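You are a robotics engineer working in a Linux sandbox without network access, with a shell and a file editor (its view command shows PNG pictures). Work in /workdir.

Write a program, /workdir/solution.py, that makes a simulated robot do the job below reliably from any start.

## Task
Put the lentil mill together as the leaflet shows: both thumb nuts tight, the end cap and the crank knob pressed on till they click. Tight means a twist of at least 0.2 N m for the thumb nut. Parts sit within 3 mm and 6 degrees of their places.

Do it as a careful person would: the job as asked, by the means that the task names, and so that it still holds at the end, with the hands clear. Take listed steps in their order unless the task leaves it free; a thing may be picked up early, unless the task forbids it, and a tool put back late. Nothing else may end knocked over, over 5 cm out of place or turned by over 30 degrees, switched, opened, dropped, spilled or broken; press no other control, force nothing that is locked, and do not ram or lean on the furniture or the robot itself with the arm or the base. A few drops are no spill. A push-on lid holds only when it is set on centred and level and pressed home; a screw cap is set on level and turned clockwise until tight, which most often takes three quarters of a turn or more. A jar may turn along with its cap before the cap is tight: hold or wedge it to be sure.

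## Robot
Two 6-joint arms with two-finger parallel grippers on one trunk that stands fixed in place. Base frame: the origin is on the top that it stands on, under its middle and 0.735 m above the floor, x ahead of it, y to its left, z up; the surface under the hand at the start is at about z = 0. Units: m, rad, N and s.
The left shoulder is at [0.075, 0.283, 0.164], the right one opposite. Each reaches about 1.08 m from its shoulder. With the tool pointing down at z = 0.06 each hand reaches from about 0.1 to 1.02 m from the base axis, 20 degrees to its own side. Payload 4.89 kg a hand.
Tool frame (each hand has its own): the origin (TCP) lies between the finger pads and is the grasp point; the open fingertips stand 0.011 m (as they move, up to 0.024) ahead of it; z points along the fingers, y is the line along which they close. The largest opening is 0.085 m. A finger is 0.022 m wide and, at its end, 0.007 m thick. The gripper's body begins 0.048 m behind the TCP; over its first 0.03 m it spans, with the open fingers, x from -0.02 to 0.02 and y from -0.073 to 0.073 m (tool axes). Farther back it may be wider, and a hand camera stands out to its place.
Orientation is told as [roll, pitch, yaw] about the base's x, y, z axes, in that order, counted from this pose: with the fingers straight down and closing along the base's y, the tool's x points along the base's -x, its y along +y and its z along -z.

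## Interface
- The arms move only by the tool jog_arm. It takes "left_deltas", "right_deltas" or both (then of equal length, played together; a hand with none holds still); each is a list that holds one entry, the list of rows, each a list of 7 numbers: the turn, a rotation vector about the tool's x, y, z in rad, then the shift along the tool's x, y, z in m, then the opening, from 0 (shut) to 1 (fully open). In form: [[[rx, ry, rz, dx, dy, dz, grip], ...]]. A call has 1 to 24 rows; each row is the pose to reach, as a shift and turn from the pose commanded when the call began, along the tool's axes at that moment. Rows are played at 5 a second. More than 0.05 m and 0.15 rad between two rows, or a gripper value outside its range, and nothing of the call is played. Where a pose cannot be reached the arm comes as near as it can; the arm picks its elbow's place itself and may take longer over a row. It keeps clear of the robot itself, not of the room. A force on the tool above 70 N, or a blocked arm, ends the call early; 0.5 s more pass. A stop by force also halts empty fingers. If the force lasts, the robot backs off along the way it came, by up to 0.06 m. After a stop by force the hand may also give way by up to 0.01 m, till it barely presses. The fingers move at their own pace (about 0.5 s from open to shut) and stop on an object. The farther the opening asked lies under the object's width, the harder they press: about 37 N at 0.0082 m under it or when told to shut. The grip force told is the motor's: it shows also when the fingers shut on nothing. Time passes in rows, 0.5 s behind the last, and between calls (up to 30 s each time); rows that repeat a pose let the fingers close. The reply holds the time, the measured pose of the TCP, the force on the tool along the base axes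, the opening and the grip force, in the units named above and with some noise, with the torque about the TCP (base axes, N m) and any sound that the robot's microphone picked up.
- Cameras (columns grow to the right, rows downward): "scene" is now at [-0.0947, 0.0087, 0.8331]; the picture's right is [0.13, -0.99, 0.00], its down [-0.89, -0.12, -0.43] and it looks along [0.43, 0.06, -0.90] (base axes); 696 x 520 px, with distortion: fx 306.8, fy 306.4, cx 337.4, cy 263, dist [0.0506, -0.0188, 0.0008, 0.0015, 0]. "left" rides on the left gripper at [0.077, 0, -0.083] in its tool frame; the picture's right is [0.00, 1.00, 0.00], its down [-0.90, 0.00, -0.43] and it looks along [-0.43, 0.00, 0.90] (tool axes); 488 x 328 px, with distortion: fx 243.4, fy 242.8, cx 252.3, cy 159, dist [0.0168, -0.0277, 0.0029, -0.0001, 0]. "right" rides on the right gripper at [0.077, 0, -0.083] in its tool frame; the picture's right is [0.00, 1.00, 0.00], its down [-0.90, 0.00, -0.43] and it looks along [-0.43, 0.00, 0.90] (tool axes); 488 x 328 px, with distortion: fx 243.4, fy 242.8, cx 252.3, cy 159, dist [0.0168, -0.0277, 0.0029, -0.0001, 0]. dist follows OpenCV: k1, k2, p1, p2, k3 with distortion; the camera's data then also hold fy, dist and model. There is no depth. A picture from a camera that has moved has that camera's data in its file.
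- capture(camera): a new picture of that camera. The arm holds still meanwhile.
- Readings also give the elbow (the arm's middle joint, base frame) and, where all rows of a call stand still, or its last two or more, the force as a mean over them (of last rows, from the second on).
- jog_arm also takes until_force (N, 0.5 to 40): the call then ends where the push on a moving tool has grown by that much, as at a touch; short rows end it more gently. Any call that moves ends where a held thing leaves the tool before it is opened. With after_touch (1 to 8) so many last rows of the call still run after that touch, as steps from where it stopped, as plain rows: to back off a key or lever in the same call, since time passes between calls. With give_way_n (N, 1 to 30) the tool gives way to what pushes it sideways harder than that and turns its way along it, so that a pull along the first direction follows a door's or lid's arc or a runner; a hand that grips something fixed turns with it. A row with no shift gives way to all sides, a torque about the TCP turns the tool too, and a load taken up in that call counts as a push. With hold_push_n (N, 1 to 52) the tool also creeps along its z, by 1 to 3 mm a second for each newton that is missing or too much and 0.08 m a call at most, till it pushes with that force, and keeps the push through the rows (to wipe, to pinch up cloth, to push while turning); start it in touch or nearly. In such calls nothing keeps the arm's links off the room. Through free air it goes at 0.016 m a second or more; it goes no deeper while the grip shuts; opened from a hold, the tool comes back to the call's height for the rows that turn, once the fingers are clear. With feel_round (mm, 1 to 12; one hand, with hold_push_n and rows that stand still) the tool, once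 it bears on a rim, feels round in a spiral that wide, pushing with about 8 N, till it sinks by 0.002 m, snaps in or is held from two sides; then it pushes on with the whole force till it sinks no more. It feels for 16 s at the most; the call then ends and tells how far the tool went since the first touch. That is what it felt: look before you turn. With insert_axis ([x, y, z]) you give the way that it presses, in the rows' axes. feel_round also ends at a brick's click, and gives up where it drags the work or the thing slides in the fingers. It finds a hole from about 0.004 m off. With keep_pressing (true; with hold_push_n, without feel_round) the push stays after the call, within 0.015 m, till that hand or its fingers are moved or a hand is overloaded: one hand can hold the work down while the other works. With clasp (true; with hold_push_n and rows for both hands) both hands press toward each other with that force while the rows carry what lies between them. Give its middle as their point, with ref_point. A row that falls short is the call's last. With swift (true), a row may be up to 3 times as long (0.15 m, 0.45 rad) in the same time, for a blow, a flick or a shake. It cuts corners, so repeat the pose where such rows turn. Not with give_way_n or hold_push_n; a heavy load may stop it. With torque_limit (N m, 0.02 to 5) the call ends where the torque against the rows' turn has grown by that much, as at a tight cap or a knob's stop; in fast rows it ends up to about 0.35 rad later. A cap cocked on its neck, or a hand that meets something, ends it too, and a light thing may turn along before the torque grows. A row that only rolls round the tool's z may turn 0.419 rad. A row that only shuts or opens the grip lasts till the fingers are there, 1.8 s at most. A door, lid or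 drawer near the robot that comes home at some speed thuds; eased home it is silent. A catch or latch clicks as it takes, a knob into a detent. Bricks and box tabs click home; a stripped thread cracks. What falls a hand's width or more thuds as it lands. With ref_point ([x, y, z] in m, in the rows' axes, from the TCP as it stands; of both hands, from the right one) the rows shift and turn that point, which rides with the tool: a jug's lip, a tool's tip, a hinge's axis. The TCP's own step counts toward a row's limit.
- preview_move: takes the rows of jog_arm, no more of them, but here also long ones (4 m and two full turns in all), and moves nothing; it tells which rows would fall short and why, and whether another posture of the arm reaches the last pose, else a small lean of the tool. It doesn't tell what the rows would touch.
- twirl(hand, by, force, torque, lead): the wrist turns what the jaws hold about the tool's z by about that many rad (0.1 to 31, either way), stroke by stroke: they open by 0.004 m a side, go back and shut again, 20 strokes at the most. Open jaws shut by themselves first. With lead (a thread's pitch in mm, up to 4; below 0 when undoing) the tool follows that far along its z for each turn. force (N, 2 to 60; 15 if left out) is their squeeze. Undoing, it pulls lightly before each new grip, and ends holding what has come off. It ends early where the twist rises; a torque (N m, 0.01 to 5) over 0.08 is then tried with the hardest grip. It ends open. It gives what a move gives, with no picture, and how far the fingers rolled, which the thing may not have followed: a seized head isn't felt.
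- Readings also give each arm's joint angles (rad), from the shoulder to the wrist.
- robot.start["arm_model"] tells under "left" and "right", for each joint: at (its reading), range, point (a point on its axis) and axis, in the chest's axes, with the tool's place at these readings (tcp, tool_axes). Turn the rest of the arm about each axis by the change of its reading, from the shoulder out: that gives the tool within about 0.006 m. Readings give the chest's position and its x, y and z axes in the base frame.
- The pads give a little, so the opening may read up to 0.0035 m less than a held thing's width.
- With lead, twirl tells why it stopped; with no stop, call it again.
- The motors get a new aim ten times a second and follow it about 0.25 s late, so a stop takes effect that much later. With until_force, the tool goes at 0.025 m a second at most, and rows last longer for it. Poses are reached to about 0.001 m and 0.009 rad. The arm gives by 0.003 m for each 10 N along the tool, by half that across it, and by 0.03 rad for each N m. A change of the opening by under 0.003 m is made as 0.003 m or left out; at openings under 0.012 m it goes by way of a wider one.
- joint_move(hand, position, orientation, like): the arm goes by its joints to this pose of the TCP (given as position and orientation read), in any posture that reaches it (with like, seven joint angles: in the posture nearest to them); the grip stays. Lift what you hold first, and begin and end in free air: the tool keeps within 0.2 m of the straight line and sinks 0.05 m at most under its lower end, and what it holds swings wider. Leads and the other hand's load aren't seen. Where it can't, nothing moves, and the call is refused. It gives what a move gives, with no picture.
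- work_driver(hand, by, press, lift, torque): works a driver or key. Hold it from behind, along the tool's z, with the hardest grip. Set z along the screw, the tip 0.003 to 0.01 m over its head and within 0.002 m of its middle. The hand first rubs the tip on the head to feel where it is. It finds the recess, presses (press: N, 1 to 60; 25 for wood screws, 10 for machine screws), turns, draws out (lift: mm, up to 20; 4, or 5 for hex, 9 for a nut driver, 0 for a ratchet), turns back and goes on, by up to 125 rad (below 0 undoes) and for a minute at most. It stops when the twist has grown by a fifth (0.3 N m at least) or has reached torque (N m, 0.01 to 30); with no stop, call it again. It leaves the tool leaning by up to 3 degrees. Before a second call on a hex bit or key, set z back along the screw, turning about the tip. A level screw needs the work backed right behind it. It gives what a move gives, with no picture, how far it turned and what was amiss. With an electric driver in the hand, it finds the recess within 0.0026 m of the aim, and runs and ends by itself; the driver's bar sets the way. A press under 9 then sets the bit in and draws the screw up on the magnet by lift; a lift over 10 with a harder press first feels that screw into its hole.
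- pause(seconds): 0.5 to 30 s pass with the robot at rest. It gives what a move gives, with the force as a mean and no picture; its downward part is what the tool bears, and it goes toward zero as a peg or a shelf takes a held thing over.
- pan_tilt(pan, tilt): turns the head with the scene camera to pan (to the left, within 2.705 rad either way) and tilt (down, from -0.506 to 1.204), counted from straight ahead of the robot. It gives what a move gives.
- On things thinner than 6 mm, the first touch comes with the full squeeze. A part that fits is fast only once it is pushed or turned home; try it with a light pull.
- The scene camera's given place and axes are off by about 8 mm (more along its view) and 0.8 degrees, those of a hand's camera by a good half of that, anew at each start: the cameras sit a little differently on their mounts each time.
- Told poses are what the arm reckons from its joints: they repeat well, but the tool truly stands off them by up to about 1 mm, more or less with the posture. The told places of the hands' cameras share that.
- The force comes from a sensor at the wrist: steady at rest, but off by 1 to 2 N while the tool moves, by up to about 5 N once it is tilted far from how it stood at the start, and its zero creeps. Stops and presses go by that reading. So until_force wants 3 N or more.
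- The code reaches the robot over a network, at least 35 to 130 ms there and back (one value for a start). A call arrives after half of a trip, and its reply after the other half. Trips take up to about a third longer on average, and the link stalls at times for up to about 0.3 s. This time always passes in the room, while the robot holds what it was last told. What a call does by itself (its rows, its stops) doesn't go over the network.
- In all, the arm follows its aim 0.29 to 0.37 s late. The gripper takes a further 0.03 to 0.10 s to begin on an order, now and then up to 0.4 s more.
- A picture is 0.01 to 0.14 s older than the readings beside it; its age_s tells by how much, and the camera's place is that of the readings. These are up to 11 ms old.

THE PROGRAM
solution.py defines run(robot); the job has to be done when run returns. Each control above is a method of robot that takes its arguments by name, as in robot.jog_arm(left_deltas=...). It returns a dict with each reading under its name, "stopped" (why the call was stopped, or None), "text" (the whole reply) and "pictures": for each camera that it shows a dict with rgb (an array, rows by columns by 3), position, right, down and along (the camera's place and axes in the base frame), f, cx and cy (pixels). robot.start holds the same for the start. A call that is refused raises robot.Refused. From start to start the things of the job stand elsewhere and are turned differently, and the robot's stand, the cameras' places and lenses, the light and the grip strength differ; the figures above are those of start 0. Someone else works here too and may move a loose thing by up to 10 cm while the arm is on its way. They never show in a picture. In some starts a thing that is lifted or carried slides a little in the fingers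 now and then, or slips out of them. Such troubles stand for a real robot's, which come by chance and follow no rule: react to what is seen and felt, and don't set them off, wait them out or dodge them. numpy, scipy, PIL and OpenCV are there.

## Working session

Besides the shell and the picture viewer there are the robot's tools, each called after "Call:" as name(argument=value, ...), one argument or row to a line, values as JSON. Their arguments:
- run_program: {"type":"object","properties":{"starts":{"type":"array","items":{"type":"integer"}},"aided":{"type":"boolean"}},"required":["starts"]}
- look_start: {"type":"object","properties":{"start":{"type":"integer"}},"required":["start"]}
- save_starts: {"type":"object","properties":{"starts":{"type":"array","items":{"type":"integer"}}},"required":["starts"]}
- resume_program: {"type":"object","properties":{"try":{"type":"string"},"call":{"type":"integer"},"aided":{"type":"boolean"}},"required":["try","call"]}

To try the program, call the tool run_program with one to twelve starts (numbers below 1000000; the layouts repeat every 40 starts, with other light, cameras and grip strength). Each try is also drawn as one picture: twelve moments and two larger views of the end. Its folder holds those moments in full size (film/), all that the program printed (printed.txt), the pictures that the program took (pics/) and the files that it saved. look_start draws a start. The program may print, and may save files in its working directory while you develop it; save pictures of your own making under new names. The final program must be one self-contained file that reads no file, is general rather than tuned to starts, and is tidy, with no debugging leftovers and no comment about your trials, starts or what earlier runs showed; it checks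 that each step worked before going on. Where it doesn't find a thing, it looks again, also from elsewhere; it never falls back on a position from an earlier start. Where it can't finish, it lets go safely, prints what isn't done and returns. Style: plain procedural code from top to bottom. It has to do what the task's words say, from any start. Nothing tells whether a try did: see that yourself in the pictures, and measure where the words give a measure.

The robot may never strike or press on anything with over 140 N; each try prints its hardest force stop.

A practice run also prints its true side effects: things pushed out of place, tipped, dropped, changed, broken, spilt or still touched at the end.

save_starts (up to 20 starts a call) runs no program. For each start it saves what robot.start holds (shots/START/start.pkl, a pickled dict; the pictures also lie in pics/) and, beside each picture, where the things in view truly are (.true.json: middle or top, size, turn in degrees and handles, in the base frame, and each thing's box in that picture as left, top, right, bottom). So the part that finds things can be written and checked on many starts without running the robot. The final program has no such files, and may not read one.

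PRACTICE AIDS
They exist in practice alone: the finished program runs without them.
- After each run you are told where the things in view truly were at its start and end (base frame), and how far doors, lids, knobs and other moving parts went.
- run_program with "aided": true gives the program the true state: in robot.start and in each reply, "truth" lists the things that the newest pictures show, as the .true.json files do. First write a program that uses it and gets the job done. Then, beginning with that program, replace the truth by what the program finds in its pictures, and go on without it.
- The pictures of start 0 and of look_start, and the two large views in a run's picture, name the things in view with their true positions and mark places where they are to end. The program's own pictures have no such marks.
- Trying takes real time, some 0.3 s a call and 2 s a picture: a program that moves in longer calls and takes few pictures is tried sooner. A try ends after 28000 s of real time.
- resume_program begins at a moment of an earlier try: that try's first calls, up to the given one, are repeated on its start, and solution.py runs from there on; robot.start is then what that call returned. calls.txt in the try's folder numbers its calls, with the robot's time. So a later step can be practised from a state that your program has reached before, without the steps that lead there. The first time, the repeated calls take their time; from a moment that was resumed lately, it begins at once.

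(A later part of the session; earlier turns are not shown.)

```bash
cd /workdir && cat dev/42_search.py dev/46_find.py dev/47_survey.py
```

```text
# ---------------------------------------------------------------------------------------------
# Searching pictures for things
# ---------------------------------------------------------------------------------------------

DIRECTIONS = 8
UNSEEN = 0.2

# The colours of things, as the ranges of three logarithms: how much redder and how much bluer than
# the table they are, and how much brighter than what lies round them.
RED = [(0.4, 3), (-0.1, 0.7), (-4, 4)]
BRASS = [(-0.25, 0.45), (-3, -0.3), (-4, 4)]
WOOD = [(-0.12, 0.22), (-0.42, -0.09), (-4, 4)]
WHITE = [(-0.28, -0.08), (0.17, 0.4), (-0.5, 4)]
BLACK = [(-0.42, -0.1), (0.2, 0.5), (-4, -0.9)]
STEEL = [(-0.5, 0.08), (-0.08, 0.5), (-4, -0.25)]
COLOURS = {"hopper": RED, "nut": BRASS, "sleeve": BRASS, "drawer": WOOD, "knob": WOOD, "cap": WHITE,
           "crank": BLACK, "spindle": STEEL, "cone": STEEL, "ring": STEEL}


def colour_map(view, kind):
    """How well each pixel has the colour of a kind of thing, from 0 to 1."""
    if kind not in view.matches:
        red, green, blue = np.moveaxis(np.log(cv2.blur(view.colour, (3, 3)) + 8), -1, 0)
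        around = cv2.resize(cv2.medianBlur(view.colour[::4, ::4, 1].astype(np.uint8), 27), tuple(view.size))
        hues = np.dstack([red - green, blue - green, green - np.log(around + 8.0)]) - [*now.tint[view.camera], 0]
        low, high = np.transpose(COLOURS.get(kind, [(-9, 9)] * 3))
        outside = np.maximum(0, np.maximum(low - hues, hues - high)) / [0.05, 0.05, 0.12]
        view.matches[kind] = np.exp(-(outside ** 2).sum(axis=2)).astype(np.float32)
    return view.matches[kind]


def silhouette(view, solids, pose):
    """A mask of the pixels that convex solids at a pose cover."""
    mask = np.zeros(view.colour.shape[:2], np.uint8)
    for corners in solids:
        points = apply(inverse(camera_pose(view)) @ pose, corners)
        points = (points[:, None] + (points[None] - points[:, None]) / 2).reshape(-1, 3) if len(points) < 9 else points
        points = points[points[:, 2] > 0.01]
        if len(points) > 2:
            cv2.fillConvexPoly(mask, cv2.convexHull(to_pixels(view, points).round().astype(np.int32)), 1)
    return mask > 0


def covered(view, names):
    """A mask of the pixels that show the robot or one of the named things."""
    coarse = np.stack(np.meshgrid(*(np.arange(1.5, size, 4) for size in view.size)), axis=-1)
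    lines = sight_lines(view, coarse.reshape(-1, 2))
    reach = view.told[2, 3] / np.maximum(0.3, -lines @ view.told[2, :3])
    mask = behind_robot(view, lines * reach[:, None]).reshape(coarse.shape[:2]).astype(np.uint8)
    mask = cv2.resize(mask, tuple(view.size), interpolation=cv2.INTER_NEAREST)
    for name in names:
        mask |= silhouette(view, model_of(name).solids, now.things[name])
    return cv2.dilate(mask, np.ones((3, 3))) > 0


def clue_maps(view, kind, level, hidden):
    """Maps (0 to 255) of the picture shrunk by level: one for each direction of edges, then the colour's."""
    def shrunk(image):
        height, width = np.array(image.shape[:2]) // level
        return cv2.resize(image[:height * level, :width * level], (width, height), interpolation=cv2.INTER_AREA)

    slopes = shading(shrunk(view.colour))
    maps = np.array([edge_strength(*slopes, math.cos(angle), math.sin(angle))[0]
                     for angle in np.arange(DIRECTIONS) * math.pi / DIRECTIONS] + [shrunk(colour_map(view, kind))])
    maps[:, shrunk(hidden.astype(np.float32)) > 0.3] = UNSEEN
    return (255 * maps).astype(np.uint8)


def edge_direction(runs):
    """Which of the edge maps holds edges that run like these."""
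    return np.round(np.arctan2(-runs[..., 0], runs[..., 1]) / math.pi * DIRECTIONS).astype(int) % DIRECTIONS


@functools.cache
def templates(kind, slant, distance, tipped):
    """A thing in each of its rests and turns, as an eye above the x axis sees it at this slant.

    Gives the poses, the upright ones about the thing's middle, and for each the points and tangents
    of its outline and some points inside it.
    Tipped adds the poses in which a round part can lean against something.
    """
    shape = MODELS[kind]
    rests = list(shape.rests)
    if tipped and shape.symmetry >= 6:
        rests += list(turn("y", np.radians([20, 40, 60, 105, 150])))
    eye = distance * np.array([math.sin(slant), 0, math.cos(slant)])
    poses = []
    for rest in rests:
        count = 48 if shape.radius > 0.03 else 24
        turns = np.arange(max(1, count // shape.symmetry) if abs(rest[2, 2]) > 0.999 else count) * 2 * math.pi / count
        rest = shift(*-apply(rest, shape.middle)) @ rest
        rise = -apply(rest, shape.corners)[:, 2].min() - shape.middle[2]
        poses += list(shift(*eye * rise / eye[2]) @ turn("z", turns) @ rest)
    points, tangents = [], []
    for pose in poses:
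        shown = facing(shape, apply(inverse(pose), eye))
        runs = shape.tangents[shown] @ pose[:3, :3].T
        lengths = np.cumsum(np.linalg.norm(np.cross(runs, eye), axis=1) * shape.lengths[shown])
        chosen = np.searchsorted(lengths, (np.arange(48) + 0.5) / 48 * lengths[-1])
        points.append(apply(pose, shape.points[shown[chosen]]))
        tangents.append(runs[chosen])
    return np.array(poses), np.array(points), np.array(tangents), np.array([apply(pose, shape.inside) for pose in poses])


def merit(edges, colour):
    """How well a thing suits, from the shares of its outline and of its area that look right."""
    return edges * np.minimum(1, 0.15 + 1.2 * colour)


def search(kind, view, hidden, wanted, tipped=False, count=4):
    """The upright poses, and the others, at which a kind of thing suits a picture best, with their scores.

    The picture is gone through tile by tile; wanted(point) tells where its middle may be.
    """
    shape, camera = MODELS[kind], camera_pose(view)
    eye, height = camera[:3, 3], shape.middle[2] + 0.005
    usual = (eye[2] - height) / max(0.5, -camera[2, 2])
    grain = min(shape.radius / 16, np.ptp(shape.corners, axis=0).min() / 9)
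    level = int(np.clip(round(view.focal[0] * grain / usual), 1, 6))
    tile = int(np.clip(1.2 * usual / shape.middle[2], 6, 16))
    margin = 64
    maps = np.pad(clue_maps(view, kind, level, hidden), ((0, 0), (margin,) * 2, (margin,) * 2),
                  constant_values=round(255 * UNSEEN))
    windows = np.lib.stride_tricks.sliding_window_view(maps, (tile, tile), axis=(1, 2))
    coloured = ndimage.maximum_filter(ndimage.uniform_filter(maps[-1], 3), tile + 12) > 128

    def spot(pixel):
        line = camera[:3, :3] @ sight_lines(view, (np.array([pixel], float) + 0.5) * level - 0.5)[0]
        return eye + line * (height - eye[2]) / min(line[2], -0.3)

    def mean_over(layer, pixels):
        column, row = np.moveaxis(((pixels + 0.5) / level - 0.5).round().astype(int) - tile // 2 + margin, -1, 0)
        values = windows[layer, np.clip(row, 0, windows.shape[1] - 1), np.clip(column, 0, windows.shape[2] - 1)]
        return values.sum(axis=1, dtype=np.uint16).reshape(len(pixels), -1) / np.float32(255 * pixels.shape[1])

    found = [[], []]
    for corner in itertools.product(*(range(0, size // level, tile) for size in view.size)):
        centre = np.array(corner) + tile // 2
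        if not coloured[centre[1] + margin, centre[0] + margin] or not wanted(point := spot(centre)):
            continue
        back = eye - point
        frame = shift(*point) @ turn("z", math.atan2(back[1], back[0]))
        slant = round(math.acos(unit(back)[2]) / 0.2) * 0.2
        poses, points, tangents, inside = templates(kind, slant, round(usual, 1), tipped)
        local = inverse(camera) @ frame
        pixels = to_pixels(view, apply(local, points))
        runs = to_pixels(view, apply(local, points + MM * tangents)) - pixels
        scores = merit(mean_over(edge_direction(runs), pixels), mean_over(-1, to_pixels(view, apply(local, inside))))
        upright = poses[:, 2, 2] > 0.999
        for group, members in zip(found, (np.flatnonzero(upright), np.flatnonzero(~upright))):
            for k in members[np.argsort(-scores[members].max(axis=1))[:4]]:
                step = divmod(scores[k].argmax(), tile)[::-1]
                group.append((scores[k].max(), np.add(corner, step), frame @ poses[k], point))
    best = [[], []]
    for group, kept in zip(found, best):
        for score, pixel, pose, point in sorted(group, key=lambda entry: -entry[0])[:100]:
            pose = shift(*spot(pixel) - point) @ pose
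            if len(kept) < count and not any(is_same(kind, pose, other) for _, other in kept):
                kept.append((score, pose))
    return best


def is_same(kind, pose, other, slack=0.008, angle=0.5):
    """Whether two poses of a thing are nearly one, as far as its symmetry lets them be told apart."""
    shape = MODELS[kind]
    if np.linalg.norm(apply(pose, shape.middle) - apply(other, shape.middle)) > slack:
        return False
    traces = (alike(kind, pose)[:, :3, :3] * other[:3, :3]).sum(axis=(1, 2))
    return traces.max() > 1 + 2 * math.cos(angle)


# ---------------------------------------------------------------------------------------------
# Finding loose parts
# ---------------------------------------------------------------------------------------------

# How readily a part lies other than upright, where that is more than for the rest.
TOPPLES = {"knob": 1.0, "sleeve": 0.9, "nut": 0.9, "cap": 0.9}


def likeness(name, pose, views):
    """How well a part at this pose agrees with the views in outline and in colour, from 0 to 1."""
    shape = model_of(name)
    share = refine(name, pose, views, [1e-4] * 6, (1.5,))[1]
    points, colours, shown = apply(pose, shape.inside), [], 0.0
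    for view in views:
        camera = camera_pose(view)
        seen = points[shows(view, points) & ~behind_things(points, camera[:3, 3], [name])]
        column, row = to_pixels(view, apply(inverse(camera), seen)).round().astype(int).T
        colours += list(colour_map(view, kind_of(name))[row, column])
        local = inverse(camera) @ pose
        part, whole = (drawn(view, shape, local, numbers)[2].sum()
                       for numbers in (outline(view, shape, local, [name]), facing(shape, inverse(local)[:3, 3])))
        shown += part / (whole + 1e-9)
    low = apply(pose, shape.corners)[:, 2].min()
    likely = math.exp(-(max(0, abs(low - 0.005) - 0.006) / 0.008) ** 2) * min(1, shown / 0.7) ** 2
    if alike(name, pose)[:, 2, 2].max() < 0.7:
        likely *= TOPPLES.get(kind_of(name), 0.7)
    return merit(share, np.mean(colours)) * likely if colours else 0.0


def fit_from(name, pose, views, reaches=(6, 4, 3, 2, 2, 1.5)):
    """Refines a guess at the pose of a loose part and gives it with its likeness."""
    views = [view for view in views if shows(view, apply(pose, model_of(name).inside)).any()]
    pose, _ = refine(name, pose, views, [0.15, 0.15, 0.15, 0.005, 0.005, 0.003], reaches)
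    return pose, likeness(name, pose, views)


def polished(name, pose, score, views):
    """Tries whether a part suits the views better when it is tilted, turned, raised or upended."""
    shape = model_of(name)
    for _ in range(3):
        trials = [moved(shape, pose, [0.25 * math.cos(way), 0.25 * math.sin(way), 0, 0, 0, 0]) for way in range(6)]
        trials += [pose @ shift(z=2 * shape.middle[2]) @ turn("x", math.pi)] * (not shape.reversible)
        trials += list(pose @ turn("z", np.radians([15, 30, 45]))) * (shape.symmetry == 6)
        eye = camera_pose(views[-1])[:3, 3] - apply(pose, shape.middle)
        trials += [shift(*eye * (floor - apply(pose, shape.corners)[:, 2].min()) / eye[2]) @ pose for floor in (0, 0.01)]
        better = max((fit_from(name, trial, views, (4, 3, 2, 1.5)) for trial in trials), key=lambda fit: fit[1])
        gain = better[1] - score
        if gain > 0:
            pose, score = better
        if gain < 0.02:
            break
    return pose, score


def best_fit(name, views, wanted, tipped=False, guesses=()):
    """The pose at which a part suits the views best, and its likeness there."""
    kind = kind_of(name)
    others = [other for other in now.things if other != name and kind_of(other) not in ("board", "holder")]
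    others += ["holder"] * ("holder" in now.things and name != "spindle")
    found = [search(kind, view, covered(view, others), wanted, tipped) for view in views]
    guesses = list(guesses)
    for group in zip(*found):
        entries = sorted(itertools.chain(*group), key=lambda entry: -entry[0])
        guesses += [pose for k, (_, pose) in enumerate(entries)
                    if not any(is_same(kind, pose, other, 0.004, 0.3) for _, other in entries[:k])][:10]
    fits = [fit_from(name, pose, views) for pose in guesses]
    return polished(name, *max(fits, key=lambda fit: fit[1]), views) if fits else (None, 0.0)


def middle_of(name):
    return apply(now.things[name], model_of(name).middle)


def on_table(point):
    return 0.0 < point[0] < BACK_WALL and abs(point[1] - now.table_middle) < TABLE_WIDTH / 2


def close_up(name, earlier=()):
    """A picture of a part from near by, and from another side than the earlier ones."""
    point, distances = middle_of(name), model_of(name).radius + np.array([0.14, 0.17, 0.21, 0.26])
    cost_of = apart_from(earlier, point)
    return look(point, distances, [0.3, 0.55, 0.8], lambda ways, joints: cost_of(ways, joints) + abs(ways[:, 2] - 0.8),
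                skip=[name, "holder"])


def whereabouts(name):
    """Gives the poses where a part may be: its last one, then what pictures of the table show."""
    places = [(x, now.table_middle + y, 0) for x in (0.14, 0.31, 0.48) for y in np.arange(-0.5, 0.51, 0.2)]
    last = middle_of(name) if name in now.things else middle_of("body")
    if name in now.things and last[2] < model_of(name).radius + 0.02:
        yield now.things[name]
    for place in [(*last[:2], 0), *sorted(places, key=lambda place: np.linalg.norm(place - last))]:
        now.things.pop(name, None)
        try:
            view = look(place, [0.3, 0.35, 0.42], [0, 0.3, 0.6], lambda ways, _: -3 * ways[:, 2],
                        skip=list(now.things), opening=0.0)
        except Failed:
            continue
        pose, score = best_fit(name, [view], on_table, tipped=True)
        log("seek", name, score)
        if score > 0.3:
            yield pose


def inspect(name):
    """Finds a loose part afresh in two close pictures, and gives them."""
    for guess in whereabouts(name):
        now.things[name], views = guess, []
        for _ in range(4):
            point = middle_of(name)
            views = [*views[-1:], close_up(name, views[-1:])]
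            pose, score = best_fit(name, views, lambda spot: np.linalg.norm(spot - point) < 0.05, True, [now.things[name]])
            scores = [likeness(name, pose, [view]) for view in views]
            log("inspect", name, score, *scores, step_between(now.things[name], pose) * 1000)
            if score < 0.25:
                break
            now.things[name] = pose
            if len(views) == 2 and score > 0.35 and min(scores) > 0.25:
                now.things[name] = settled(name, pose, views)[0]
                return views
    raise Failed(f"the {name} is not to be found")


def move_mill(pose):
    """Notes a new pose of the body, and with it those of the parts on it."""
    for name in now.seated:
        now.things[name] = pose @ inverse(now.things["body"]) @ now.things[name]
    now.things["body"] = pose


# ---------------------------------------------------------------------------------------------
# The first look round
# ---------------------------------------------------------------------------------------------

def floor_grid(xs, ys):
    return np.stack(np.meshgrid(xs, ys, [0.0]), axis=-1).reshape(-1, 3)


def table_middle(view, about):
    """How far to the left the table's middle lies: where most of what shows has the table's tint."""
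    near = floor_grid(np.arange(-0.04, 0.15, 0.01), np.arange(-0.3, 0.3, 0.01))
    wood = np.median(tints(view, near[shows(view, near)]), axis=0)
    xs, ys = np.arange(-0.06, 0.74, 0.01), np.arange(-1.1, 1.1, 0.005)
    points = floor_grid(xs, ys)
    votes = np.where(np.abs(tints(view, points) - wood) @ [1, 1] < 0.17, 1, -0.3) * shows(view, points)
    fit = ndimage.uniform_filter1d(votes.reshape(len(ys), -1).mean(axis=1), round(TABLE_WIDTH / 0.005), mode="constant")
    return ys[np.where(np.abs(ys - about) < 0.12, fit, -1).argmax()]


def spot_body():
    """Finds the body roughly with the scene camera, and gives the picture that shows it."""
    for pan in (None, 0.0, 0.4, -0.4):
        if pan is not None:
            record(now.robot.pan_tilt(pan=pan, tilt=1.1))
        scene, fits = take_view("scene"), [(None, 0.0)]
        for _, pose in search("body", scene, covered(scene, []), lambda point: 0.1 < point[0] < 0.55, count=10)[0]:
            pose = shift(z=-pose[2, 3]) @ pose
            fits.append(refine("body", pose, [scene], [1e-4, 1e-4, 0.1, 0.015, 0.015, 0.002], (8, 6, 4, 3, 2)))
        pose, share = max(fits, key=lambda fit: fit[1])
        log("body", share)
        if share > 0.35:
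            move_mill(pose)
            return scene
    raise Failed("the body of the mill is not to be seen")


def table_tint(views):
    """The tint of the bare table in one camera's views: the commonest one among the warm ones."""
    points = floor_grid(np.arange(0, 0.72, 0.01), now.table_middle + np.arange(-0.66, 0.66, 0.01))
    found = np.vstack([tints(view, points[shows(view, points)]) for view in views])
    warmth = found @ [1, -1]
    return np.median(found[warmth > np.percentile(warmth, 55)], axis=0)


def find_footprints(views):
    """Finds the leaflet and the two boards: rectangles where the pictures do not show the bare table."""
    pitch = 0.004
    xs, ys = np.arange(0, 0.76, pitch), now.table_middle + np.arange(-0.68, 0.68, pitch)
    points = floor_grid(xs, ys)
    strange = np.full((len(views), len(points)), np.inf)
    for row, view in zip(strange, views):
        seen = shows(view, points)
        row[seen] = np.abs(tints(view, points[seen]) - now.tint[view.camera]).sum(axis=1)
    strange = np.sort(strange, axis=0)[np.isfinite(strange).sum(axis=0) // 2 % len(views), np.arange(len(points))]
    strange = (np.minimum(strange / 0.25 - 1, 1) * np.isfinite(strange)).reshape(len(ys), -1)
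    x, y, _ = (points - [0, now.table_middle, 0]).T.reshape(3, len(ys), -1)
    around = floor_grid(*[np.arange(-65, 66) * pitch] * 2)
    for name, place, turns in (("leaflet", (x > 0.55) & (np.abs(y) < 0.25), range(-110, -69, 2)),
                               ("board 1", y > 0.15, range(0, 180, 2)), ("board 2", y < -0.15, range(0, 180, 2))):
        shape, fits = model_of(name), []
        for angle in np.radians(turns):
            outside = (np.abs(apply(turn("z", -angle), around)) - shape.bounds[0][1])[:, :2].max(axis=1)
            kernel = np.where(outside < -0.016, 0.2, -np.sign(outside) * (outside < 0.016)).reshape(131, 131)
            scores = np.where(place, cv2.filter2D(strange, -1, kernel, borderType=cv2.BORDER_CONSTANT), -np.inf)
            fits.append((scores.max(), shift(*points[scores.argmax()]) @ turn("z", angle) @ shift(*-shape.middle[:2])))
        pose = max(fits, key=lambda fit: fit[0])[1]
        fits = [refine(name, shift(y=y) @ pose, views, [1e-4, 1e-4, 0.05, 0.01, 0.01, 3e-4], (8, 6, 4, 3, 2))
                for y in (np.arange(-3, 4) * 0.012 if name == "leaflet" else [0])]
        now.things[name], share = max(fits, key=lambda fit: fit[1])
        log(name, share)


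def find_parts(views):
    """Finds the parts in the views, the big ones first, so that they cannot be taken for small ones."""
    for name in ("hopper", "drawer", "crank", "spindle", "ring", "cone", "knob", "nut 1", "nut 2", "cap", "sleeve"):
        holders = [now.things["board 1"] @ shift(x, 0, 0.01) for x in (-0.08, 0.08)] * (name == "spindle")
        hand = "left" if name in ("drawer", "spindle", "cone", "ring") else "right"
        for seeing in ([view for view in views if view.camera == hand][:4], views):
            pose, score = best_fit(name, seeing, on_table, guesses=holders)
            if score > 0.35:
                now.things[name] = pose
                break
        log(name, score)
        if name == "spindle" and name in now.things:
            now.things["holder"] = shift(*pose[:2, 3], 0.01)


def survey():
    """Finds the room, the body, how the cameras sit, and the parts."""
    now.things, now.mount = {}, {camera: np.eye(4) for camera in (*HANDS, "scene")}
    now.table_middle = table_middle(spot_body(), now.things["body"][1, 3])
    clear_hands()
    record(now.robot.pan_tilt(pan=math.atan2(now.table_middle, 0.5), tilt=1.1))
    views = [take_view("scene")]
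    for hand, side in (("right", -1), ("left", 1)):
        now.tag = 'survey'  # DEV
        views += filter(None, [look_at(hand, (x, now.table_middle + side * y, 0), [0.32, 0.35], [0],
                                       lambda _, joints: abs(joints[:, 5]), skip=["body"], opening=0.0)
                               for x, y in ((0.44, 0.38), (0.25, 0.38), (0.25, 0.13), (0.44, 0.13))])
        now.tag = 'body'  # DEV
        views += body_views(hand)
        park(hand)
    if calibrate([view for view in views if shows(view, middle_of("body"))[0]]) < 0.45:
        raise Failed("the pictures of the body do not agree")
    now.table_middle = table_middle(views[0], now.things["body"][1, 3])
    now.tint = {camera: table_tint([view for view in views if view.camera == camera]) for camera in now.mount}
    find_footprints(views)
    find_parts(views[1:])
    now.surveyed = True
    for name in SEATS:
        if name not in now.things:
            inspect(name)
```

```bash
cd /workdir && cat dev/50_grasp.py dev/60_handle.py
```

```text
# ---------------------------------------------------------------------------------------------
# Choosing grasps
# ---------------------------------------------------------------------------------------------

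APPROACH = 0.045
LIFTS = [shift(z=0.012), shift(z=0.04)]


def jaw_opening(width):
    return min(FULL_OPENING, width + 0.014)


@functools.cache
def grasps_of(kind):
    """All ways to hold a kind of part: the tool's poses in its frame, the widths, and costs.

    The cost grows as the pads cover less of the part's sides.
    """
    grasps = []
    for number, spot in enumerate(MODELS[kind].grips):
        u, v = np.meshgrid(*(np.linspace(-half, half, 15) for half in spot.half))
        touches = np.c_[u.ravel(), np.zeros(u.size), v.ravel()]
        tip = fingertip(spot.width)
        spheres = [hand_spheres(spot.width), hand_spheres(jaw_opening(spot.width))]
        for tilt, depth, aside in itertools.product(spot.tilts, (-2, -0.5, 1, 2.5, 4, 6, 9, 13), (-7, -3.5, 0, 3.5, 7)):
            local = turn("y", math.radians(tilt)) @ DOWN @ shift(x=aside * MM, z=depth * MM - tip)
            on_pad = apply(inverse(local), touches)
            on_pad = on_pad[(np.abs(on_pad[:, 0]) < 0.0095) & (on_pad[:, 2] < tip - 0.0005) & (on_pad[:, 2] > tip - 0.03)]
            reach = 3.5 * np.linalg.norm(on_pad.std(axis=0)) if len(on_pad) > 1 else 0
            if reach < 0.004:
                continue
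            tools = spot.frames @ local
            free = np.min([thing_gap(placed(tools @ shift(z=-back), spheres[back > 0]), kind, np.eye(4))
                           for back in (0, 0.001, 0.015)], axis=0) > -0.0008
            cost = 0.012 / min(reach, 0.016) + abs(on_pad[:, 0].mean()) / 0.015 + number
            grasps += [(tool, spot.width, cost) for tool in tools[free]]
    return tuple(map(np.array, zip(*grasps)))


def clearance_cost(hand, name, poses, width, moves):
    """What it costs to close or open the hand at these poses; infinite where it does not fit.

    The empty hand comes and goes along its own axis; with the part it makes the moves.
    """
    cost, keep, least = np.full(len(poses), np.inf), np.arange(len(poses)), np.full(len(poses), 0.004)
    stations = [(np.eye(4), back, jaw_opening(width)) for back in (0, 0.015, APPROACH)]
    for move, back, opening in [(np.eye(4), 0, width), *stations, *[(move, 0, width) for move in moves]]:
        if len(keep):
            trial = move @ poses[keep] @ shift(z=-back)
            least = np.minimum(least, hand_gap(trial, opening, [name]))
            good = least > 0.0012
            if back == APPROACH or opening == width:
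                good[good] = arm_gap(hand, trial[good], [name]) > 0.003
            keep, least = keep[good], least[good]
    cost[keep] = 0.001 / least - 0.25
    return cost


def posture_cost(hand, poses, width):
    """Low for a tool that points down with the wrist in mid range; infinite if it is in the table."""
    cost, spheres = np.full(len(poses), np.inf), hand_spheres(width)
    keep = np.flatnonzero(poses[:, 2, 2] < 0.1)
    for outer in (spheres[spheres[:, 3] == 0], spheres[spheres[:, 3] > 0.005]):
        keep = keep[(poses[keep, 2, :3] @ outer[:, :3].T + poses[keep, 2, 3:] - outer[:, 3]).min(axis=1) > 0.0012]
    joints, fits = joints_for(hand, poses[keep])
    cost[keep] = 0.5 * (1 + poses[keep, 2, 2]) + 0.08 * joints[:, 5] ** 2 + 0.3 * (joints[:, 4] - math.pi / 2) ** 2
    cost[keep[~fits]] = np.inf
    return cost


def best_stance(hand, name, poses, tools, widths, moves):
    """For each grasp, the least that it costs at any of these poses of the part, and that pose."""
    least, which = np.full(len(tools), np.inf), np.zeros(len(tools), int)
    for width in np.unique(widths):
        alike_wide = np.flatnonzero(widths == width)
        for some in np.array_split(alike_wide, math.ceil(len(alike_wide) / 250)):
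            rough = np.array([posture_cost(hand, pose @ tools[some], width) for pose in poses])
            for row, cost in zip(np.argsort(rough, axis=0), np.sort(rough, axis=0)):
                hopeful = cost < least[some] - 0.1
                if not hopeful.any():
                    break
                numbers, row = some[hopeful], row[hopeful]
                cost = cost[hopeful] + clearance_cost(hand, name, poses[row] @ tools[numbers], width, moves)
                better = cost < least[numbers]
                least[numbers[better]], which[numbers[better]] = cost[better], row[better]
    return least, poses[which]


def holds_on(hand, name, pose):
    """Those grasps by which a hand can take a part up from a pose, the best ones first."""
    tools, widths, costs = grasps_of(kind_of(name))
    cost, stances = best_stance(hand, name, alike(name, pose), tools, widths, LIFTS)
    cost += costs + 2 * whim(len(cost))
    order = np.argsort(cost)[:np.isfinite(cost).sum()]
    return inverse(pose) @ stances[order] @ tools[order], widths[order], cost[order]


def choose_grasp(hand, name, holds, goals, moves):
    """The best of the holds that takes a part to one of the goals, with that goal; or None.

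    The moves are changes of pose, in the base frame, that the part must be free to make from its goal.
    """
    best = None
    for first in range(0, len(holds[0]) if len(goals) else 0, 100):
        tools, widths, costs = (column[first:first + 100] for column in holds)
        if best and best.cost < costs[0] + 0.2:
            break
        cost, stances = best_stance(hand, name, goals, tools, widths, moves)
        k = (cost + costs).argmin()
        if cost[k] + costs[k] < (best.cost if best else np.inf):
            best = SimpleNamespace(hand=hand, tool=tools[k], width=widths[k], cost=cost[k] + costs[k], goal=stances[k])
    return best


# ---------------------------------------------------------------------------------------------
# Picking up, setting aside and fetching
# ---------------------------------------------------------------------------------------------

def has_hold(hand, width):
    return abs(now.reading[hand + "_gripper_width"] + 0.0012 - width) < 0.0035


def back_off(hand, width):
    """Opens the fingers from a thing of this width and draws them back."""
    now.load[hand] = None
    set_grip(hand, jaw_opening(width))
    go_straight(hand, tool_pose(hand) @ shift(z=-APPROACH), 0.5)


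def close_in(hand, goal, width):
    """Moves the open fingers round a thing of this width and shuts them on it."""
    go_straight(hand, goal @ shift(z=-0.03))
    if not feel_to(hand, goal, 6, 0.004):
        set_grip(hand, 0.0)
        log("grip", now.reading[hand + "_gripper_width"], now.reading[hand + "_gripper_force"])
        if has_hold(hand, width):
            return
    back_off(hand, width)
    raise Failed("the fingers did not get their hold")


def pick(name, grasp, views):
    """Takes a part up, after a last look at it from just above."""
    hand = grasp.hand
    travel(hand, now.things[name] @ grasp.tool @ shift(z=-APPROACH))
    set_grip(hand, jaw_opening(grasp.width))
    view = take_view(hand)
    pose, _ = settled(name, now.things[name], [*views, view])
    share = refine(name, pose, [view], [0.02, 0.02, 0.02, 0.0005, 0.0005, 0.0005], (2, 1.5))[1]
    log("pregrasp", name, hand, share, step_between(now.things[name], pose) * 1000, "tool", (pose @ grasp.tool)[:3, 2], grasp.width, grasp.cost)
    if share < 0.2 and shows(view, apply(pose, model_of(name).inside)).mean() > 0.6:
        raise Failed(f"the {name} is no longer where it was")
    now.things[name] = pose
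    close_in(hand, pose @ grasp.tool, grasp.width)
    now.load[hand] = SimpleNamespace(name=name, in_hand=inverse(grasp.tool), width=grasp.width, way_out=None)
    go_straight(hand, LIFTS[-1] @ tool_pose(hand), 0.4)


def carrying(hand, pose):
    """The pose of the tool at which the part in it has this one."""
    return pose @ inverse(now.load[hand].in_hand)


def in_front_of_slot(points, margin):
    x, y, _ = apply(inverse(now.things["body"]), points).T
    return (np.abs(x) < 0.05 + margin) & (-0.19 - margin < y) & (y < 0)


def free_spots(name):
    """A few level places with much room round them, well apart, as poses."""
    reach = model_of(name).radius + 0.015
    points = floor_grid(np.arange(0.2, 0.47, 0.02), now.table_middle + np.arange(-0.42, 0.43, 0.02))
    cost = np.where(in_front_of_slot(points, reach), np.inf, np.linalg.norm(points - middle_of(name), axis=1))
    spheres = np.c_[points + [0, 0, 0.03], np.full(len(points), 0.08)][:, None]
    room = np.full(len(points), 0.13)
    for other, pose in now.things.items():
        if kind_of(other) == "board":
            outside = (np.abs(apply(inverse(pose), points)) - model_of(other).bounds[0][1])[:, :2].max(axis=1)
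            points[outside < 0, 2] = 0.01
            cost[np.abs(outside) < reach] = np.inf
        elif other != name:
            room = np.minimum(room, thing_gap(spheres, other, pose) + 0.08)
    cost += np.where(room > reach, 12 * (0.13 - room), np.inf) + np.abs(points[:, 0] - 0.34) + whim(len(points))
    spots = []
    while len(spots) < 6 and np.isfinite(cost.min()):
        spots.append(shift(*points[cost.argmin()]))
        cost[np.linalg.norm(points - spots[-1][:3, 3], axis=1) < 0.1] = np.inf
    return spots


def places_for(name):
    """Gives sets of poses in which a part can be left for later, those nearest to upright first."""
    shape, spots = model_of(name), free_spots(name)
    rests = sorted(shape.rests, key=lean)
    if name == "spindle":
        rests = rests[1:]
        if "holder" in now.things:
            yield now.things["holder"] @ turn("z", np.radians(np.arange(0, 360, 15)))
    for rest, spot in itertools.product(rests, spots):
        variants = alike(name, rest)[::1 if lean(rest) > 0.1 else shape.symmetry]
        yield np.concatenate([spot @ turn("z", angle) @ variants for angle in np.radians(np.arange(0, 360, 30))])


def set_down(hand, pose):
    """Brings the part in a hand to a pose on the table and lets go of it."""
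    tool = carrying(hand, pose)
    travel(hand, LIFTS[-1] @ tool)
    go_straight(hand, shift(z=0.018) @ tool, 0.5)
    feel_to(hand, shift(z=-0.004) @ tool, 3, 0.0012)
    jog(hand, [shift(z=0.0006) @ now.aim[hand]])
    back_off(hand, now.load[hand].width)


def set_aside(name, views, is_handy=lambda pose: True):
    """Moves a part to a free place where it lies handy, as nearly upright as can be; tells whether it could."""
    for hand in hands_for(middle_of(name)):
        holds = holds_on(hand, name, now.things[name])
        for goals in places_for(name):
            while grasp := choose_grasp(hand, name, holds, goals, LIFTS):
                if is_handy(grasp.goal):
                    log("aside", name, hand, grasp.goal[:3, 3], lean(now.things[name]), lean(grasp.goal))
                    pick(name, grasp, views)
                    set_down(hand, grasp.goal)
                    return True
                goals = goals[goals[:, :3, 2] @ grasp.goal[:3, 2] < 0.6]
    return False


def put_back(hand):
    """Gets rid of the part in a hand: on a free place if it can, else straight below."""
    load = now.load[hand]
    if load.way_out is not None:
        feel_to(hand, load.way_out, 20, 0.004)
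        load.way_out = None
    hold = inverse(load.in_hand)[None], np.array([load.width]), np.zeros(1)
    for goals in places_for(load.name):
        grasp = choose_grasp(hand, load.name, hold, goals, LIFTS)
        if grasp and way_to(hand, LIFTS[-1] @ carrying(hand, grasp.goal)) is not None:
            return set_down(hand, grasp.goal)
    feel_to(hand, shift(z=-middle_of(load.name)[2]) @ now.aim[hand], 4, 0.003)
    back_off(hand, load.width)


def loose_parts():
    return [name for name in SEATS if name in now.things and name not in now.seated]


def fetch(name, seat, moves):
    """Picks a part up in such a way that it can go to a seat, moving it or its neighbours first if need be.

    Seat and moves are told in the body's frame. Gives the hand, and the seat as the part will lie in it.
    """
    def grasp_from(pose, hand):
        body = now.things["body"]
        return choose_grasp(hand, name, holds_on(hand, name, pose), alike(name, body @ seat), body @ moves @ inverse(body))

    def is_handy(pose):
        return any(grasp_from(pose, hand) for hand in HANDS)

    def turns_over(pose):
        return abs(lean(pose) - lean(now.things[name])) > 0.5

    for _ in range(5):
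        views = inspect(name)
        for hand in hands_for(middle_of(name)):
            if grasp := grasp_from(now.things[name], hand):
                pick(name, grasp, views)
                return hand, inverse(now.things["body"]) @ grasp.goal
        clear_hands()
        gaps = {other: np.linalg.norm(middle_of(other) - middle_of(name)) - model_of(other).radius
                for other in loose_parts() if other != name}
        neighbours = [other for other in sorted(gaps, key=gaps.get) if gaps[other] < 0.07]
        if not (set_aside(name, views, is_handy) or set_aside(name, views, turns_over)
                or any(set_aside(other, inspect(other)) for other in neighbours)):
            break
    raise Failed(f"there is no way to take hold of the {name}")
```

```bash
cd /workdir && cat dev/70_steps.py dev/x_lib.py dev/x_run.py
```

```text
# ---------------------------------------------------------------------------------------------
# Fitting parts to the mill
# ---------------------------------------------------------------------------------------------

# How far above its seat a part is clear of the mill, and how far above it the fingers let go.
CLEAR = {"spindle": 0.035, "cone": 0.11, "ring": 0.12, "hopper": 0.095, "nut": 0.03, "sleeve": 0.055,
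         "crank": 0.045, "knob": 0.035, "cap": 0.032}
LET_GO = {"cone": 0.005, "nut": 0.0065}
HUB = SEATS["crank"] @ shift(z=0.006)


def dipped(angle):
    """The move, in the body's frame, of the crank as its far end dips."""
    return HUB @ turn("y", angle) @ inverse(HUB)


def seat_of(name):
    """Where a part ends up in the body's frame; the crank hangs a little on the spindle."""
    return dipped(0.07) @ SEATS[name] if name in ("crank", "knob") else SEATS[name]


def mill_seen(view):
    """The pose of the mill in a view; as it was if too little shows. Notes when it is not there."""
    body = now.things["body"]
    if len(outline(view, MODELS["body"], inverse(camera_pose(view)) @ body, ["body"])) < 50:
        return body
    pose, share = refine("body", body, [view], [0.002, 0.002, 0.006, 0.002, 0.002, 0.001], (5, 3, 2, 1.5))
    log("mill", share, step_between(body, pose) * 1000)
    if share < 0.25:
        now.mill_lost = True
        raise Failed("the mill is no longer where it was")
    return pose


def study_mill(view):
    move_mill(mill_seen(view))


def find_mill():
    clear_hands()
    spot_body()
    views = body_views(next(hands_for(middle_of("body"))))
    pose, share = refine("body", now.things["body"], views, [1e-4, 1e-4, 0.03, 0.01, 0.01, 0.002], (20, 10, 6, 4, 3, 2, 1.5))
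    if share < 0.35:
        raise Failed("the mill is not to be found")
    move_mill(pose)
    now.mill_lost = False


def load_seen(hand, views, starts=((0, 0, 0),)):
    """The pose of the part in a hand as the views show it: it may have slid and turned between the pads."""
    load = now.load[hand]
    pads = tool_pose(hand) @ shift(z=fingertip(load.width) - 0.006)
    local = inverse(pads) @ now.things[load.name]
    fits = [refine(load.name, pads @ nudge([0, angle, 0, x, 0, z]) @ local, views,
                   [0.01, 0.1, 0.03, 0.003, 0.0005, 0.003], (6, 4, 3, 2, 1.5), pads) for angle, x, z in starts]
    pose, share = max(fits, key=lambda fit: fit[1])
    slide = step_between(pads, pose @ inverse(local))
    log("load", load.name, len(views), share, slide * 1000)
    return pose, share, slide


def watch(hand):
    """Finds how the part lies in a hand with the help of the other hand's camera."""
    load, other = now.load[hand], other_hand(hand)
    views, point, closing = [take_view(hand)], middle_of(load.name), tool_pose(hand)[:3, 1]
    study_mill(views[0])
    if view := look_at(other, point, [0.2, 0.25, 0.3, 0.36], [0.9, 1.15, 1.4],
                       lambda ways, _: 2 * np.abs(np.abs(ways @ closing) - 0.75), skip=[load.name, "spindle"]):
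        view.told = now.things["body"] @ inverse(mill_seen(view)) @ view.told
        views.append(view)
        park(other)
    pose, share, _ = load_seen(hand, views, itertools.product((0, -0.25, 0.25), *[(0, -0.005, 0.005)] * 2))
    if share < 0.3:
        raise Failed(f"the {load.name} is not to be seen in the fingers")
    load.in_hand, now.things[load.name] = inverse(tool_pose(hand)) @ pose, pose


def hover(hand, pose):
    """Carries a part to a pose in the body's frame, and makes sure of the mill and of the hold there."""
    travel(hand, carrying(hand, now.things["body"] @ pose))
    view = take_view(hand)
    study_mill(view)
    _, share, slide = load_seen(hand, [view])
    across = slide[3:] @ [0.78, 0, 0.63]
    if share < 0.3 or abs(slide[1]) > 0.05 or abs(across) > 0.0015 or np.linalg.norm(slide[3:]) > 0.0035:
        watch(hand)


def slide_in(hand, goal, way_out):
    """Moves a part from way_out to a goal, both in the body's frame, and feels about where it sticks."""
    load = now.load[hand]
    back = shift(*unit((way_out - goal)[:3, 3]) * 0.003)
    axis = back[:3, 3] / 0.003
    sides = np.linalg.svd(axis[None])[2][1:]
    feints = [shift(*radius * np.array([math.cos(way), math.sin(way)]) @ sides)
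              for radius in (0.0008, 0.0018) for way in np.radians([0, 180, 60, 240, 120, 300])]
    if load.name in ("cone", "crank"):
        feints = [*turn("z", np.radians([6, -6])), *feints[:6], *turn("z", np.radians([12, -12, 18, -18, 24, -24, 30]))]

    def tool_at(pose):
        return carrying(hand, now.things["body"] @ pose)

    def short_by():
        return (inverse(now.things["body"]) @ now.things[load.name] - goal)[:3, 3] @ axis

    def push(feint, depth):
        feel_to(hand, tool_at(shift(*axis * depth) @ feint @ goal), 5, 0.002)
        log("push", load.name, short_by() * 1000, force_on(hand))
        return short_by() < depth + 0.005

    def line_up(feint, depth):
        if hand_gap(tool_at(goal)[None], load.width, [load.name])[0] < -0.001:
            raise Failed(f"the {load.name} has slid too far in the fingers")
        go_straight(hand, tool_at(shift(*axis * depth) @ feint @ goal), 0.5)

    line_up(np.eye(4), (way_out - goal)[:3, 3] @ axis)
    load.way_out = now.aim[hand]
    if push(np.eye(4), -0.003):
        return
    jog(hand, [tool_at(back @ inverse(now.things["body"]) @ now.things[load.name])])
    watch(hand)
    stuck = max(0.0, short_by() - 0.003)
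    for feint in [np.eye(4), *feints]:
        line_up(feint, stuck + 0.003)
        if push(feint, max(-0.003, stuck - 0.009)) and (stuck < 0.006 or push(shift(*feint[:3, 3]), -0.003)):
            return
        if short_by() < stuck - 0.004:
            stuck = short_by()
        line_up(feint, stuck + 0.003)
    raise Failed(f"the {load.name} does not go in")


def note_seated(name, seat):
    now.things[name] = now.things["body"] @ seat
    if name not in now.seated:
        now.seated.append(name)


def is_at(name, seat, hand=None):
    """Whether pictures show a part at a seat: first that of the hand as it stands, then two more."""
    known, views = now.things.get(name), []
    now.things[name] = now.things["body"] @ seat
    for number in range(3):
        views.append(take_view(hand) if hand and not number else close_up(name, views))
        pose, share = refine(name, now.things[name], views[-2:], [0.03, 0.03, 0.04, 0.001, 0.001, 0.002])
        miss = step_between(now.things[name], pose)
        log("at", name, share, miss * 1000)
        if share > 0.33 and np.linalg.norm(miss[3:]) < 0.003 and np.linalg.norm(miss[:2]) < 0.1:
            return True
    now.things[name] = now.things[name] if known is None else known
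    return False


def leave_on(hand, seat):
    """Lets go of a part on the mill and checks that it sits there."""
    name = now.load[hand].name
    back_off(hand, now.load[hand].width)
    if not is_at(name, seat, hand):
        raise Failed(f"the {name} does not sit in its place")
    note_seated(name, seat)


def start_drawer():
    """Sets the drawer half way into its slot."""
    half_in = shift(y=-0.045) @ SEATS["drawer"]
    if now.attempt and is_at("drawer", half_in):
        return note_seated("drawer", half_in)
    for name in loose_parts():
        if name != "drawer" and in_front_of_slot(middle_of(name)[None], model_of(name).radius)[0]:
            set_aside(name, inspect(name))
    moves = np.array([shift(y=-0.016), shift(y=-0.052), shift(0, -0.06, 0.02)])
    hand, goal = fetch("drawer", shift(z=0.002) @ half_in, moves)
    hover(hand, moves[-1] @ goal)
    go_straight(hand, carrying(hand, now.things["body"] @ shift(z=0.002) @ moves[1] @ goal), 0.5)
    feel_to(hand, shift(z=-0.008) @ now.aim[hand], 3, 0.0008)
    goal[2, 3] = (inverse(now.things["body"]) @ now.things["drawer"])[2, 3] + 0.0008
    log("plate", goal[2, 3] * 1000, force_on(hand))
    slide_in(hand, goal, moves[1] @ goal)
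    leave_on(hand, shift(y=0.003) @ half_in)


def push_drawer():
    """Pushes the drawer home by its knob with the side of the shut fingers."""
    body = now.things["body"]
    knob = inverse(body) @ now.things["drawer"] @ shift(0, -0.0256, 0.024)
    home = -0.05 - 0.0256 - 0.011
    pushers = [shift(0, 0, knob[2, 3]) @ turn("y", slant) @ turn("z", way) @ DOWN @ shift(z=0.009 - fingertip(0))
               for slant in np.radians([0, 20, -20, 40, -40]) for way in (math.pi / 2, -math.pi / 2)]
    for hand in hands_for(middle_of("drawer")):
        for pusher in pushers:
            start, end = body @ shift(y=knob[1, 3] - 0.019) @ pusher, body @ shift(y=home + 0.004) @ pusher
            poses = np.array([start @ shift(z=-APPROACH), start, end, end @ shift(z=-APPROACH)])
            if hand_gap(poses, 0.0, ["drawer"]).min() > 0.002 and arm_gap(hand, poses).min() > 0.003:
                set_grip(hand, 0.0)
                travel(hand, poses[0])
                feel_to(hand, start, 6, 0.004)
                feel_to(hand, end, 8, 0.003)
                left_out = home - (inverse(body) @ tool_pose(hand))[1, 3]
                log("drawer left out", left_out * 1000)
                note_seated("drawer", shift(y=-max(0.0, left_out)) @ SEATS["drawer"])
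                go_straight(hand, body @ shift(0, -0.004, 0) @ inverse(body) @ tool_pose(hand))
                go_straight(hand, now.aim[hand] @ shift(z=-APPROACH))
                if left_out > 0.002:
                    raise Failed("the drawer is not shut")
                return
    raise Failed("neither hand can get at the drawer")


def put_on(name):
    """Sets a part on the mill from above."""
    kind = kind_of(name)
    seat = shift(z=LET_GO["nut"]) @ seat_of(name) if kind == "nut" else seat_of(name)
    if now.attempt and is_at(name, seat):
        return note_seated(name, seat)
    above = LET_GO.get(kind, 0.0)
    moves = np.array([shift(z=share * (CLEAR[kind] - above)) for share in (0.3, 1)])
    hand, goal = fetch(name, shift(z=above) @ SEATS[name], moves)
    hover(hand, moves[-1] @ goal)
    slide_in(hand, shift(z=0.003 * (name == "cone")) @ goal, moves[-1] @ goal)
    jog(hand, [shift(z=0.0005) @ now.aim[hand]])
    leave_on(hand, seat)


def roll(hand, angle, sink=0.0, **options):
    """Turns the tool about its own axis while it sinks; tells whether a limit ended that."""
    count = math.ceil(abs(angle) / 0.4)
    return play(hand, np.arange(1, count + 1)[:, None] / count * [0, 0, angle, 0, 0, sink], **options)


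def spin_of(hand):
    """How far the wrist is rolled about the tool's axis."""
    return joint_angles(hand)[5] * (1 if hand == "right" else -1)


def tighten(name):
    """Runs a nut down its stud with long strokes of the wrist, then twists it tight."""
    width, turns = MODELS["nut"].grips[0].width, turn("z", np.radians(np.arange(0, 360, 10)))
    grip_pose = SEATS[name] @ shift(z=0.0175 + fingertip(width)) @ DOWN
    for hand in hands_for(middle_of(name)):
        poses = now.things["body"] @ grip_pose @ turns
        spins = joints_for(hand, poses)[0][:, 5]
        if arm_gap(hand, poses[np.abs(spins) < 2.8]).min() > 0:
            break
    else:
        raise Failed(f"neither hand can turn the {name}")
    grip_pose = grip_pose @ turns[np.abs(spins - np.clip(joint_angles(hand)[5], -2.0, 2.0)).argmin()]
    travel(hand, now.things["body"] @ grip_pose @ shift(z=-APPROACH))
    set_grip(hand, jaw_opening(width))
    study_mill(take_view(hand))
    close_in(hand, now.things["body"] @ grip_pose, width)
    try:
        turned, feed = 0.0, 0.001
        while turned < 32 and not now.attempt:
            angle = min(33 - turned, 2.7 - spin_of(hand))
            turned += angle
            stiff = roll(hand, angle, feed + angle / (2 * math.pi) * MM, torque_limit=0.15)
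            set_grip(hand, width + 0.009)
            roll(hand, (-2.7 if turned < 32 and not stiff else 0.0) - spin_of(hand), -feed)
            set_grip(hand, width - 0.007)
            feed = 0.0
            if stiff:
                break
        log("turned", turned)
        tight = any("torque" in (record(now.robot.twirl(hand=hand, by=20, force=15, torque=0.3, lead=1.0))["stopped"] or "")
                    for _ in range(3))
    finally:
        now.aim[hand] = tool_pose(hand)
        back_off(hand, width)
    if not tight or not is_at(name, SEATS[name], hand):
        raise Failed(f"the {name} is not tight")
    note_seated(name, SEATS[name])


def crank_seen(views):
    """The pose of the crank in the body's frame, as the views show it."""
    body = now.things["body"]
    fits = [refine("crank", body @ turn("z", angle) @ inverse(body) @ now.things["crank"], views,
                   [0.015, 0.015, 0.1, 0.0005, 0.0005, 0.0005], pivot=body @ HUB) for angle in (0, -0.1, 0.1, -0.25, 0.25)]
    pose, share = max(fits, key=lambda fit: fit[1])
    log("crank", share, step_between(body @ seat_of("crank"), pose) * 1000)
    if share < 0.25:
        raise Failed("the crank is not to be seen")
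    now.things["crank"] = pose
    return inverse(body) @ pose


def press_on(name):
    """Presses the knob or the cap on till it clicks. Under the knob the crank dips, and the hand goes along."""
    now.heard = ""
    moves = np.array([shift(z=0.3 * CLEAR[name]), *[dipped(0.27)] * (name == "knob"), shift(z=CLEAR[name])])
    hand, goal = fetch(name, seat_of(name), moves)
    hover(hand, moves[-1] @ goal)
    if name == "knob":
        goal = crank_seen([take_view(hand)]) @ inverse(seat_of("crank")) @ goal
    slide_in(hand, goal @ shift(z=0.002), goal @ shift(z=CLEAR[name]))
    body, rest = now.things["body"], now.aim[hand]
    pose, path, unloaded = inverse(body) @ now.things[name], [rest], force_on(hand)
    while "snap" not in now.heard and len(path) < 26 and (force_on(hand) - unloaded)[2] < 30:
        dips = name == "knob" and len(path) < 14
        pose = dipped(0.02) @ pose @ shift(z=-0.0005) if dips else pose @ shift(z=-0.0012)
        path.append(carrying(hand, body @ pose))
        jog(hand, straight(path[-2], path[-1], 0.001)[1:])
        log("press", name, force_on(hand) - unloaded, step_between(body @ goal, now.things[name]) * 1000, now.heard)
    jog(hand, [*path[::-2], rest])
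    if "snap" not in now.heard or "pop" in now.heard:
        raise Failed(f"the {name} did not click")
    leave_on(hand, goal)


def point_crank():
    """Turns the crank by its knob till it points along the body, as on the leaflet."""
    for _ in range(3):
        views = [close_up("crank")]
        views.append(close_up("crank", views))
        study_mill(views[-1])
        crank = crank_seen(views)
        note_seated("knob", crank @ inverse(SEATS["crank"]) @ SEATS["knob"])
        if abs(heading(crank)) < 0.025:
            return
        body = now.things["body"]
        swing = body @ turn("z", -heading(crank)) @ inverse(body)
        for hand in hands_for(middle_of("knob")):
            holds = holds_on(hand, "knob", now.things["knob"])
            if grasp := choose_grasp(hand, "knob", holds, (swing @ now.things["knob"])[None], []):
                travel(hand, now.things["knob"] @ grasp.tool @ shift(z=-APPROACH))
                set_grip(hand, jaw_opening(grasp.width))
                close_in(hand, now.things["knob"] @ grasp.tool, grasp.width)
                feel_to(hand, swing @ now.aim[hand], 10)
                back_off(hand, grasp.width)
                now.things["crank"] = swing @ now.things["crank"]
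                break
    raise Failed("the crank does not stay along the body")


# ---------------------------------------------------------------------------------------------
# The job
# ---------------------------------------------------------------------------------------------

def empty_hands():
    for hand in HANDS:
        now.aim[hand] = tool_pose(hand)
        if load := now.load[hand]:
            set_grip(hand, 0.0)
            if now.reading[hand + "_gripper_width"] > load.width - 0.005:
                put_back(hand)
            else:
                back_off(hand, load.width)


def persist(step, *arguments):
    """Tries a step till it works, a few times at most; tells whether it did."""
    for now.attempt in range(6):
        try:
            empty_hands()
            if now.mill_lost:
                find_mill()
            step(*arguments)
            return True
        except (Failed, now.robot.Refused) as trouble:
            print(f"{step.__name__} {' '.join(arguments)}: {trouble}")
    return False


STEPS = [(survey,), (start_drawer,), (push_drawer,), (put_on, "spindle"), (put_on, "cone"), (put_on, "ring"),
         (put_on, "hopper"), (put_on, "nut 1"), (tighten, "nut 1"), (put_on, "nut 2"), (tighten, "nut 2"),
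         (put_on, "sleeve"), (put_on, "crank"), (press_on, "knob"), (press_on, "cap"), (point_crank,)]


def begin(robot):
    vars(now).update(
        robot=robot, reading=dict(robot.start), heard="", chance=np.random.default_rng(0), attempt=0,
        opening=dict.fromkeys(HANDS, FULL_OPENING), load=dict.fromkeys(HANDS), parked=set(), things={}, seated=[],
        tint={"scene": np.zeros(2)}, table_middle=0.0, surveyed=False, mill_lost=False)
    now.aim = {hand: tool_pose(hand) for hand in HANDS}


def run(robot):
    begin(robot)
    for number, step in enumerate(STEPS):
        if not persist(*step):
            print("Not done:", ", ".join(" ".join([left.__name__, *names]) for left, *names in STEPS[number:]))
            break
    now.mill_lost = False
    persist(clear_hands)
import pickle,time,os
np.set_printoptions(precision=2,suppress=True,linewidth=200,legacy='1.25')
SH=[]; TR={}; CALLS=[0]
NAMES={'mill body':'body','flour drawer':'drawer','mill spindle':'spindle','grinding cone':'cone','grinding ring':'ring','mill hopper':'hopper','spacer sleeve':'sleeve','mill crank':'crank','thumb nut':'nut','spindle end cap':'cap','wooden crank knob':'knob','lentil mill leaflet':'leaflet','mill parts board':'board'}
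def log(*a):
    with open('log.txt','a') as f: print('[%d %.0fs]'%(CALLS[0],now.reading['clock']),*[('%.4g'%x if isinstance(x,float) else x) for x in a],file=f)
def from_truth():
    now.things={}; cnt={}
    for i,t in enumerate(TR.values()):
        k=NAMES[t['name']]; cnt[k]=cnt.get(k,0)+1
        now.things[k+' %d'%cnt[k] if k in('nut','board') else k]=shift(*t['centre'])@turn('z',np.radians(t['yaw']))@turn('x',np.radians(t['tilt']) if t['tilt']>40 else 0)@shift(*-MODELS[k].middle)@shift(z=-0.0075 if t['size'][2]==0.025 else 0)
class Spy:
    """counts calls, keeps pictures and truth"""
    def __init__(s,r): s.r=r; s.start=r.start; s.Refused=r.Refused
    def __getattr__(s,k):
        f=getattr(s.r,k)
        def g(**kw):
            CALLS[0]+=1; r=f(**kw)
            if k=='capture':
                cam=kw['camera']
                SH.append(dict(tag=getattr(now,'tag',''),call=CALLS[0],cam=cam,pic=r['pictures'][cam],truth=r.get('truth'),things=dict(now.things),mount=dict(now.mount),tint=dict(now.tint),middle=now.table_middle,seated=list(now.seated),load={h:l and dict(vars(l)) for h,l in now.load.items()},reading={k:v for k,v in now.reading.items() if k not in('pictures','truth','text','arm_model')}))
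                pickle.dump(SH.pop(),open('shots.pks','ab'))
            elif r.get('stopped') and 'as was asked;' not in r['stopped'] or r.get('heard') or k=='twirl': log('  <%s>'%k,r.get('stopped'),r.get('heard'),r.get('fingers rolled'))
            return r
        return g
def checkpoint(tag):
    pickle.dump((CALLS[0],{k:v for k,v in vars(now).items() if k not in('robot','reading')}),open(f'cp_{tag}.pkl','wb')); log('checkpoint',tag,'cpu %.0f'%time.process_time())
def restore(robot,path):
    CALLS[0],d=pickle.load(open(path,'rb')); vars(now).update(d); now.robot=Spy(robot); now.reading=dict(robot.start); now.reading.update(robot.pause(seconds=0.5)); CALLS[0]+=1
def force(h): return np.array(now.reading[h+'_force'])
def rel(name): return step_between(now.things['body']@SEATS[name],now.things[name])*1000

def init(robot): begin(Spy(robot))
import builtins
def print(*a,**k):
    if 'file' in k: return builtins.print(*a,**k)
    log('!!',*a)
_run,_persist=run,persist
def persist(step,*a):
    now.tag=tag='_'.join([step.__name__,*a]).replace(' ','')
    ok=_persist(step,*a)
    if ok: checkpoint(tag)
    else: builtins.print('FAILED',tag)
    return ok
def run(robot): _run(Spy(robot))
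```

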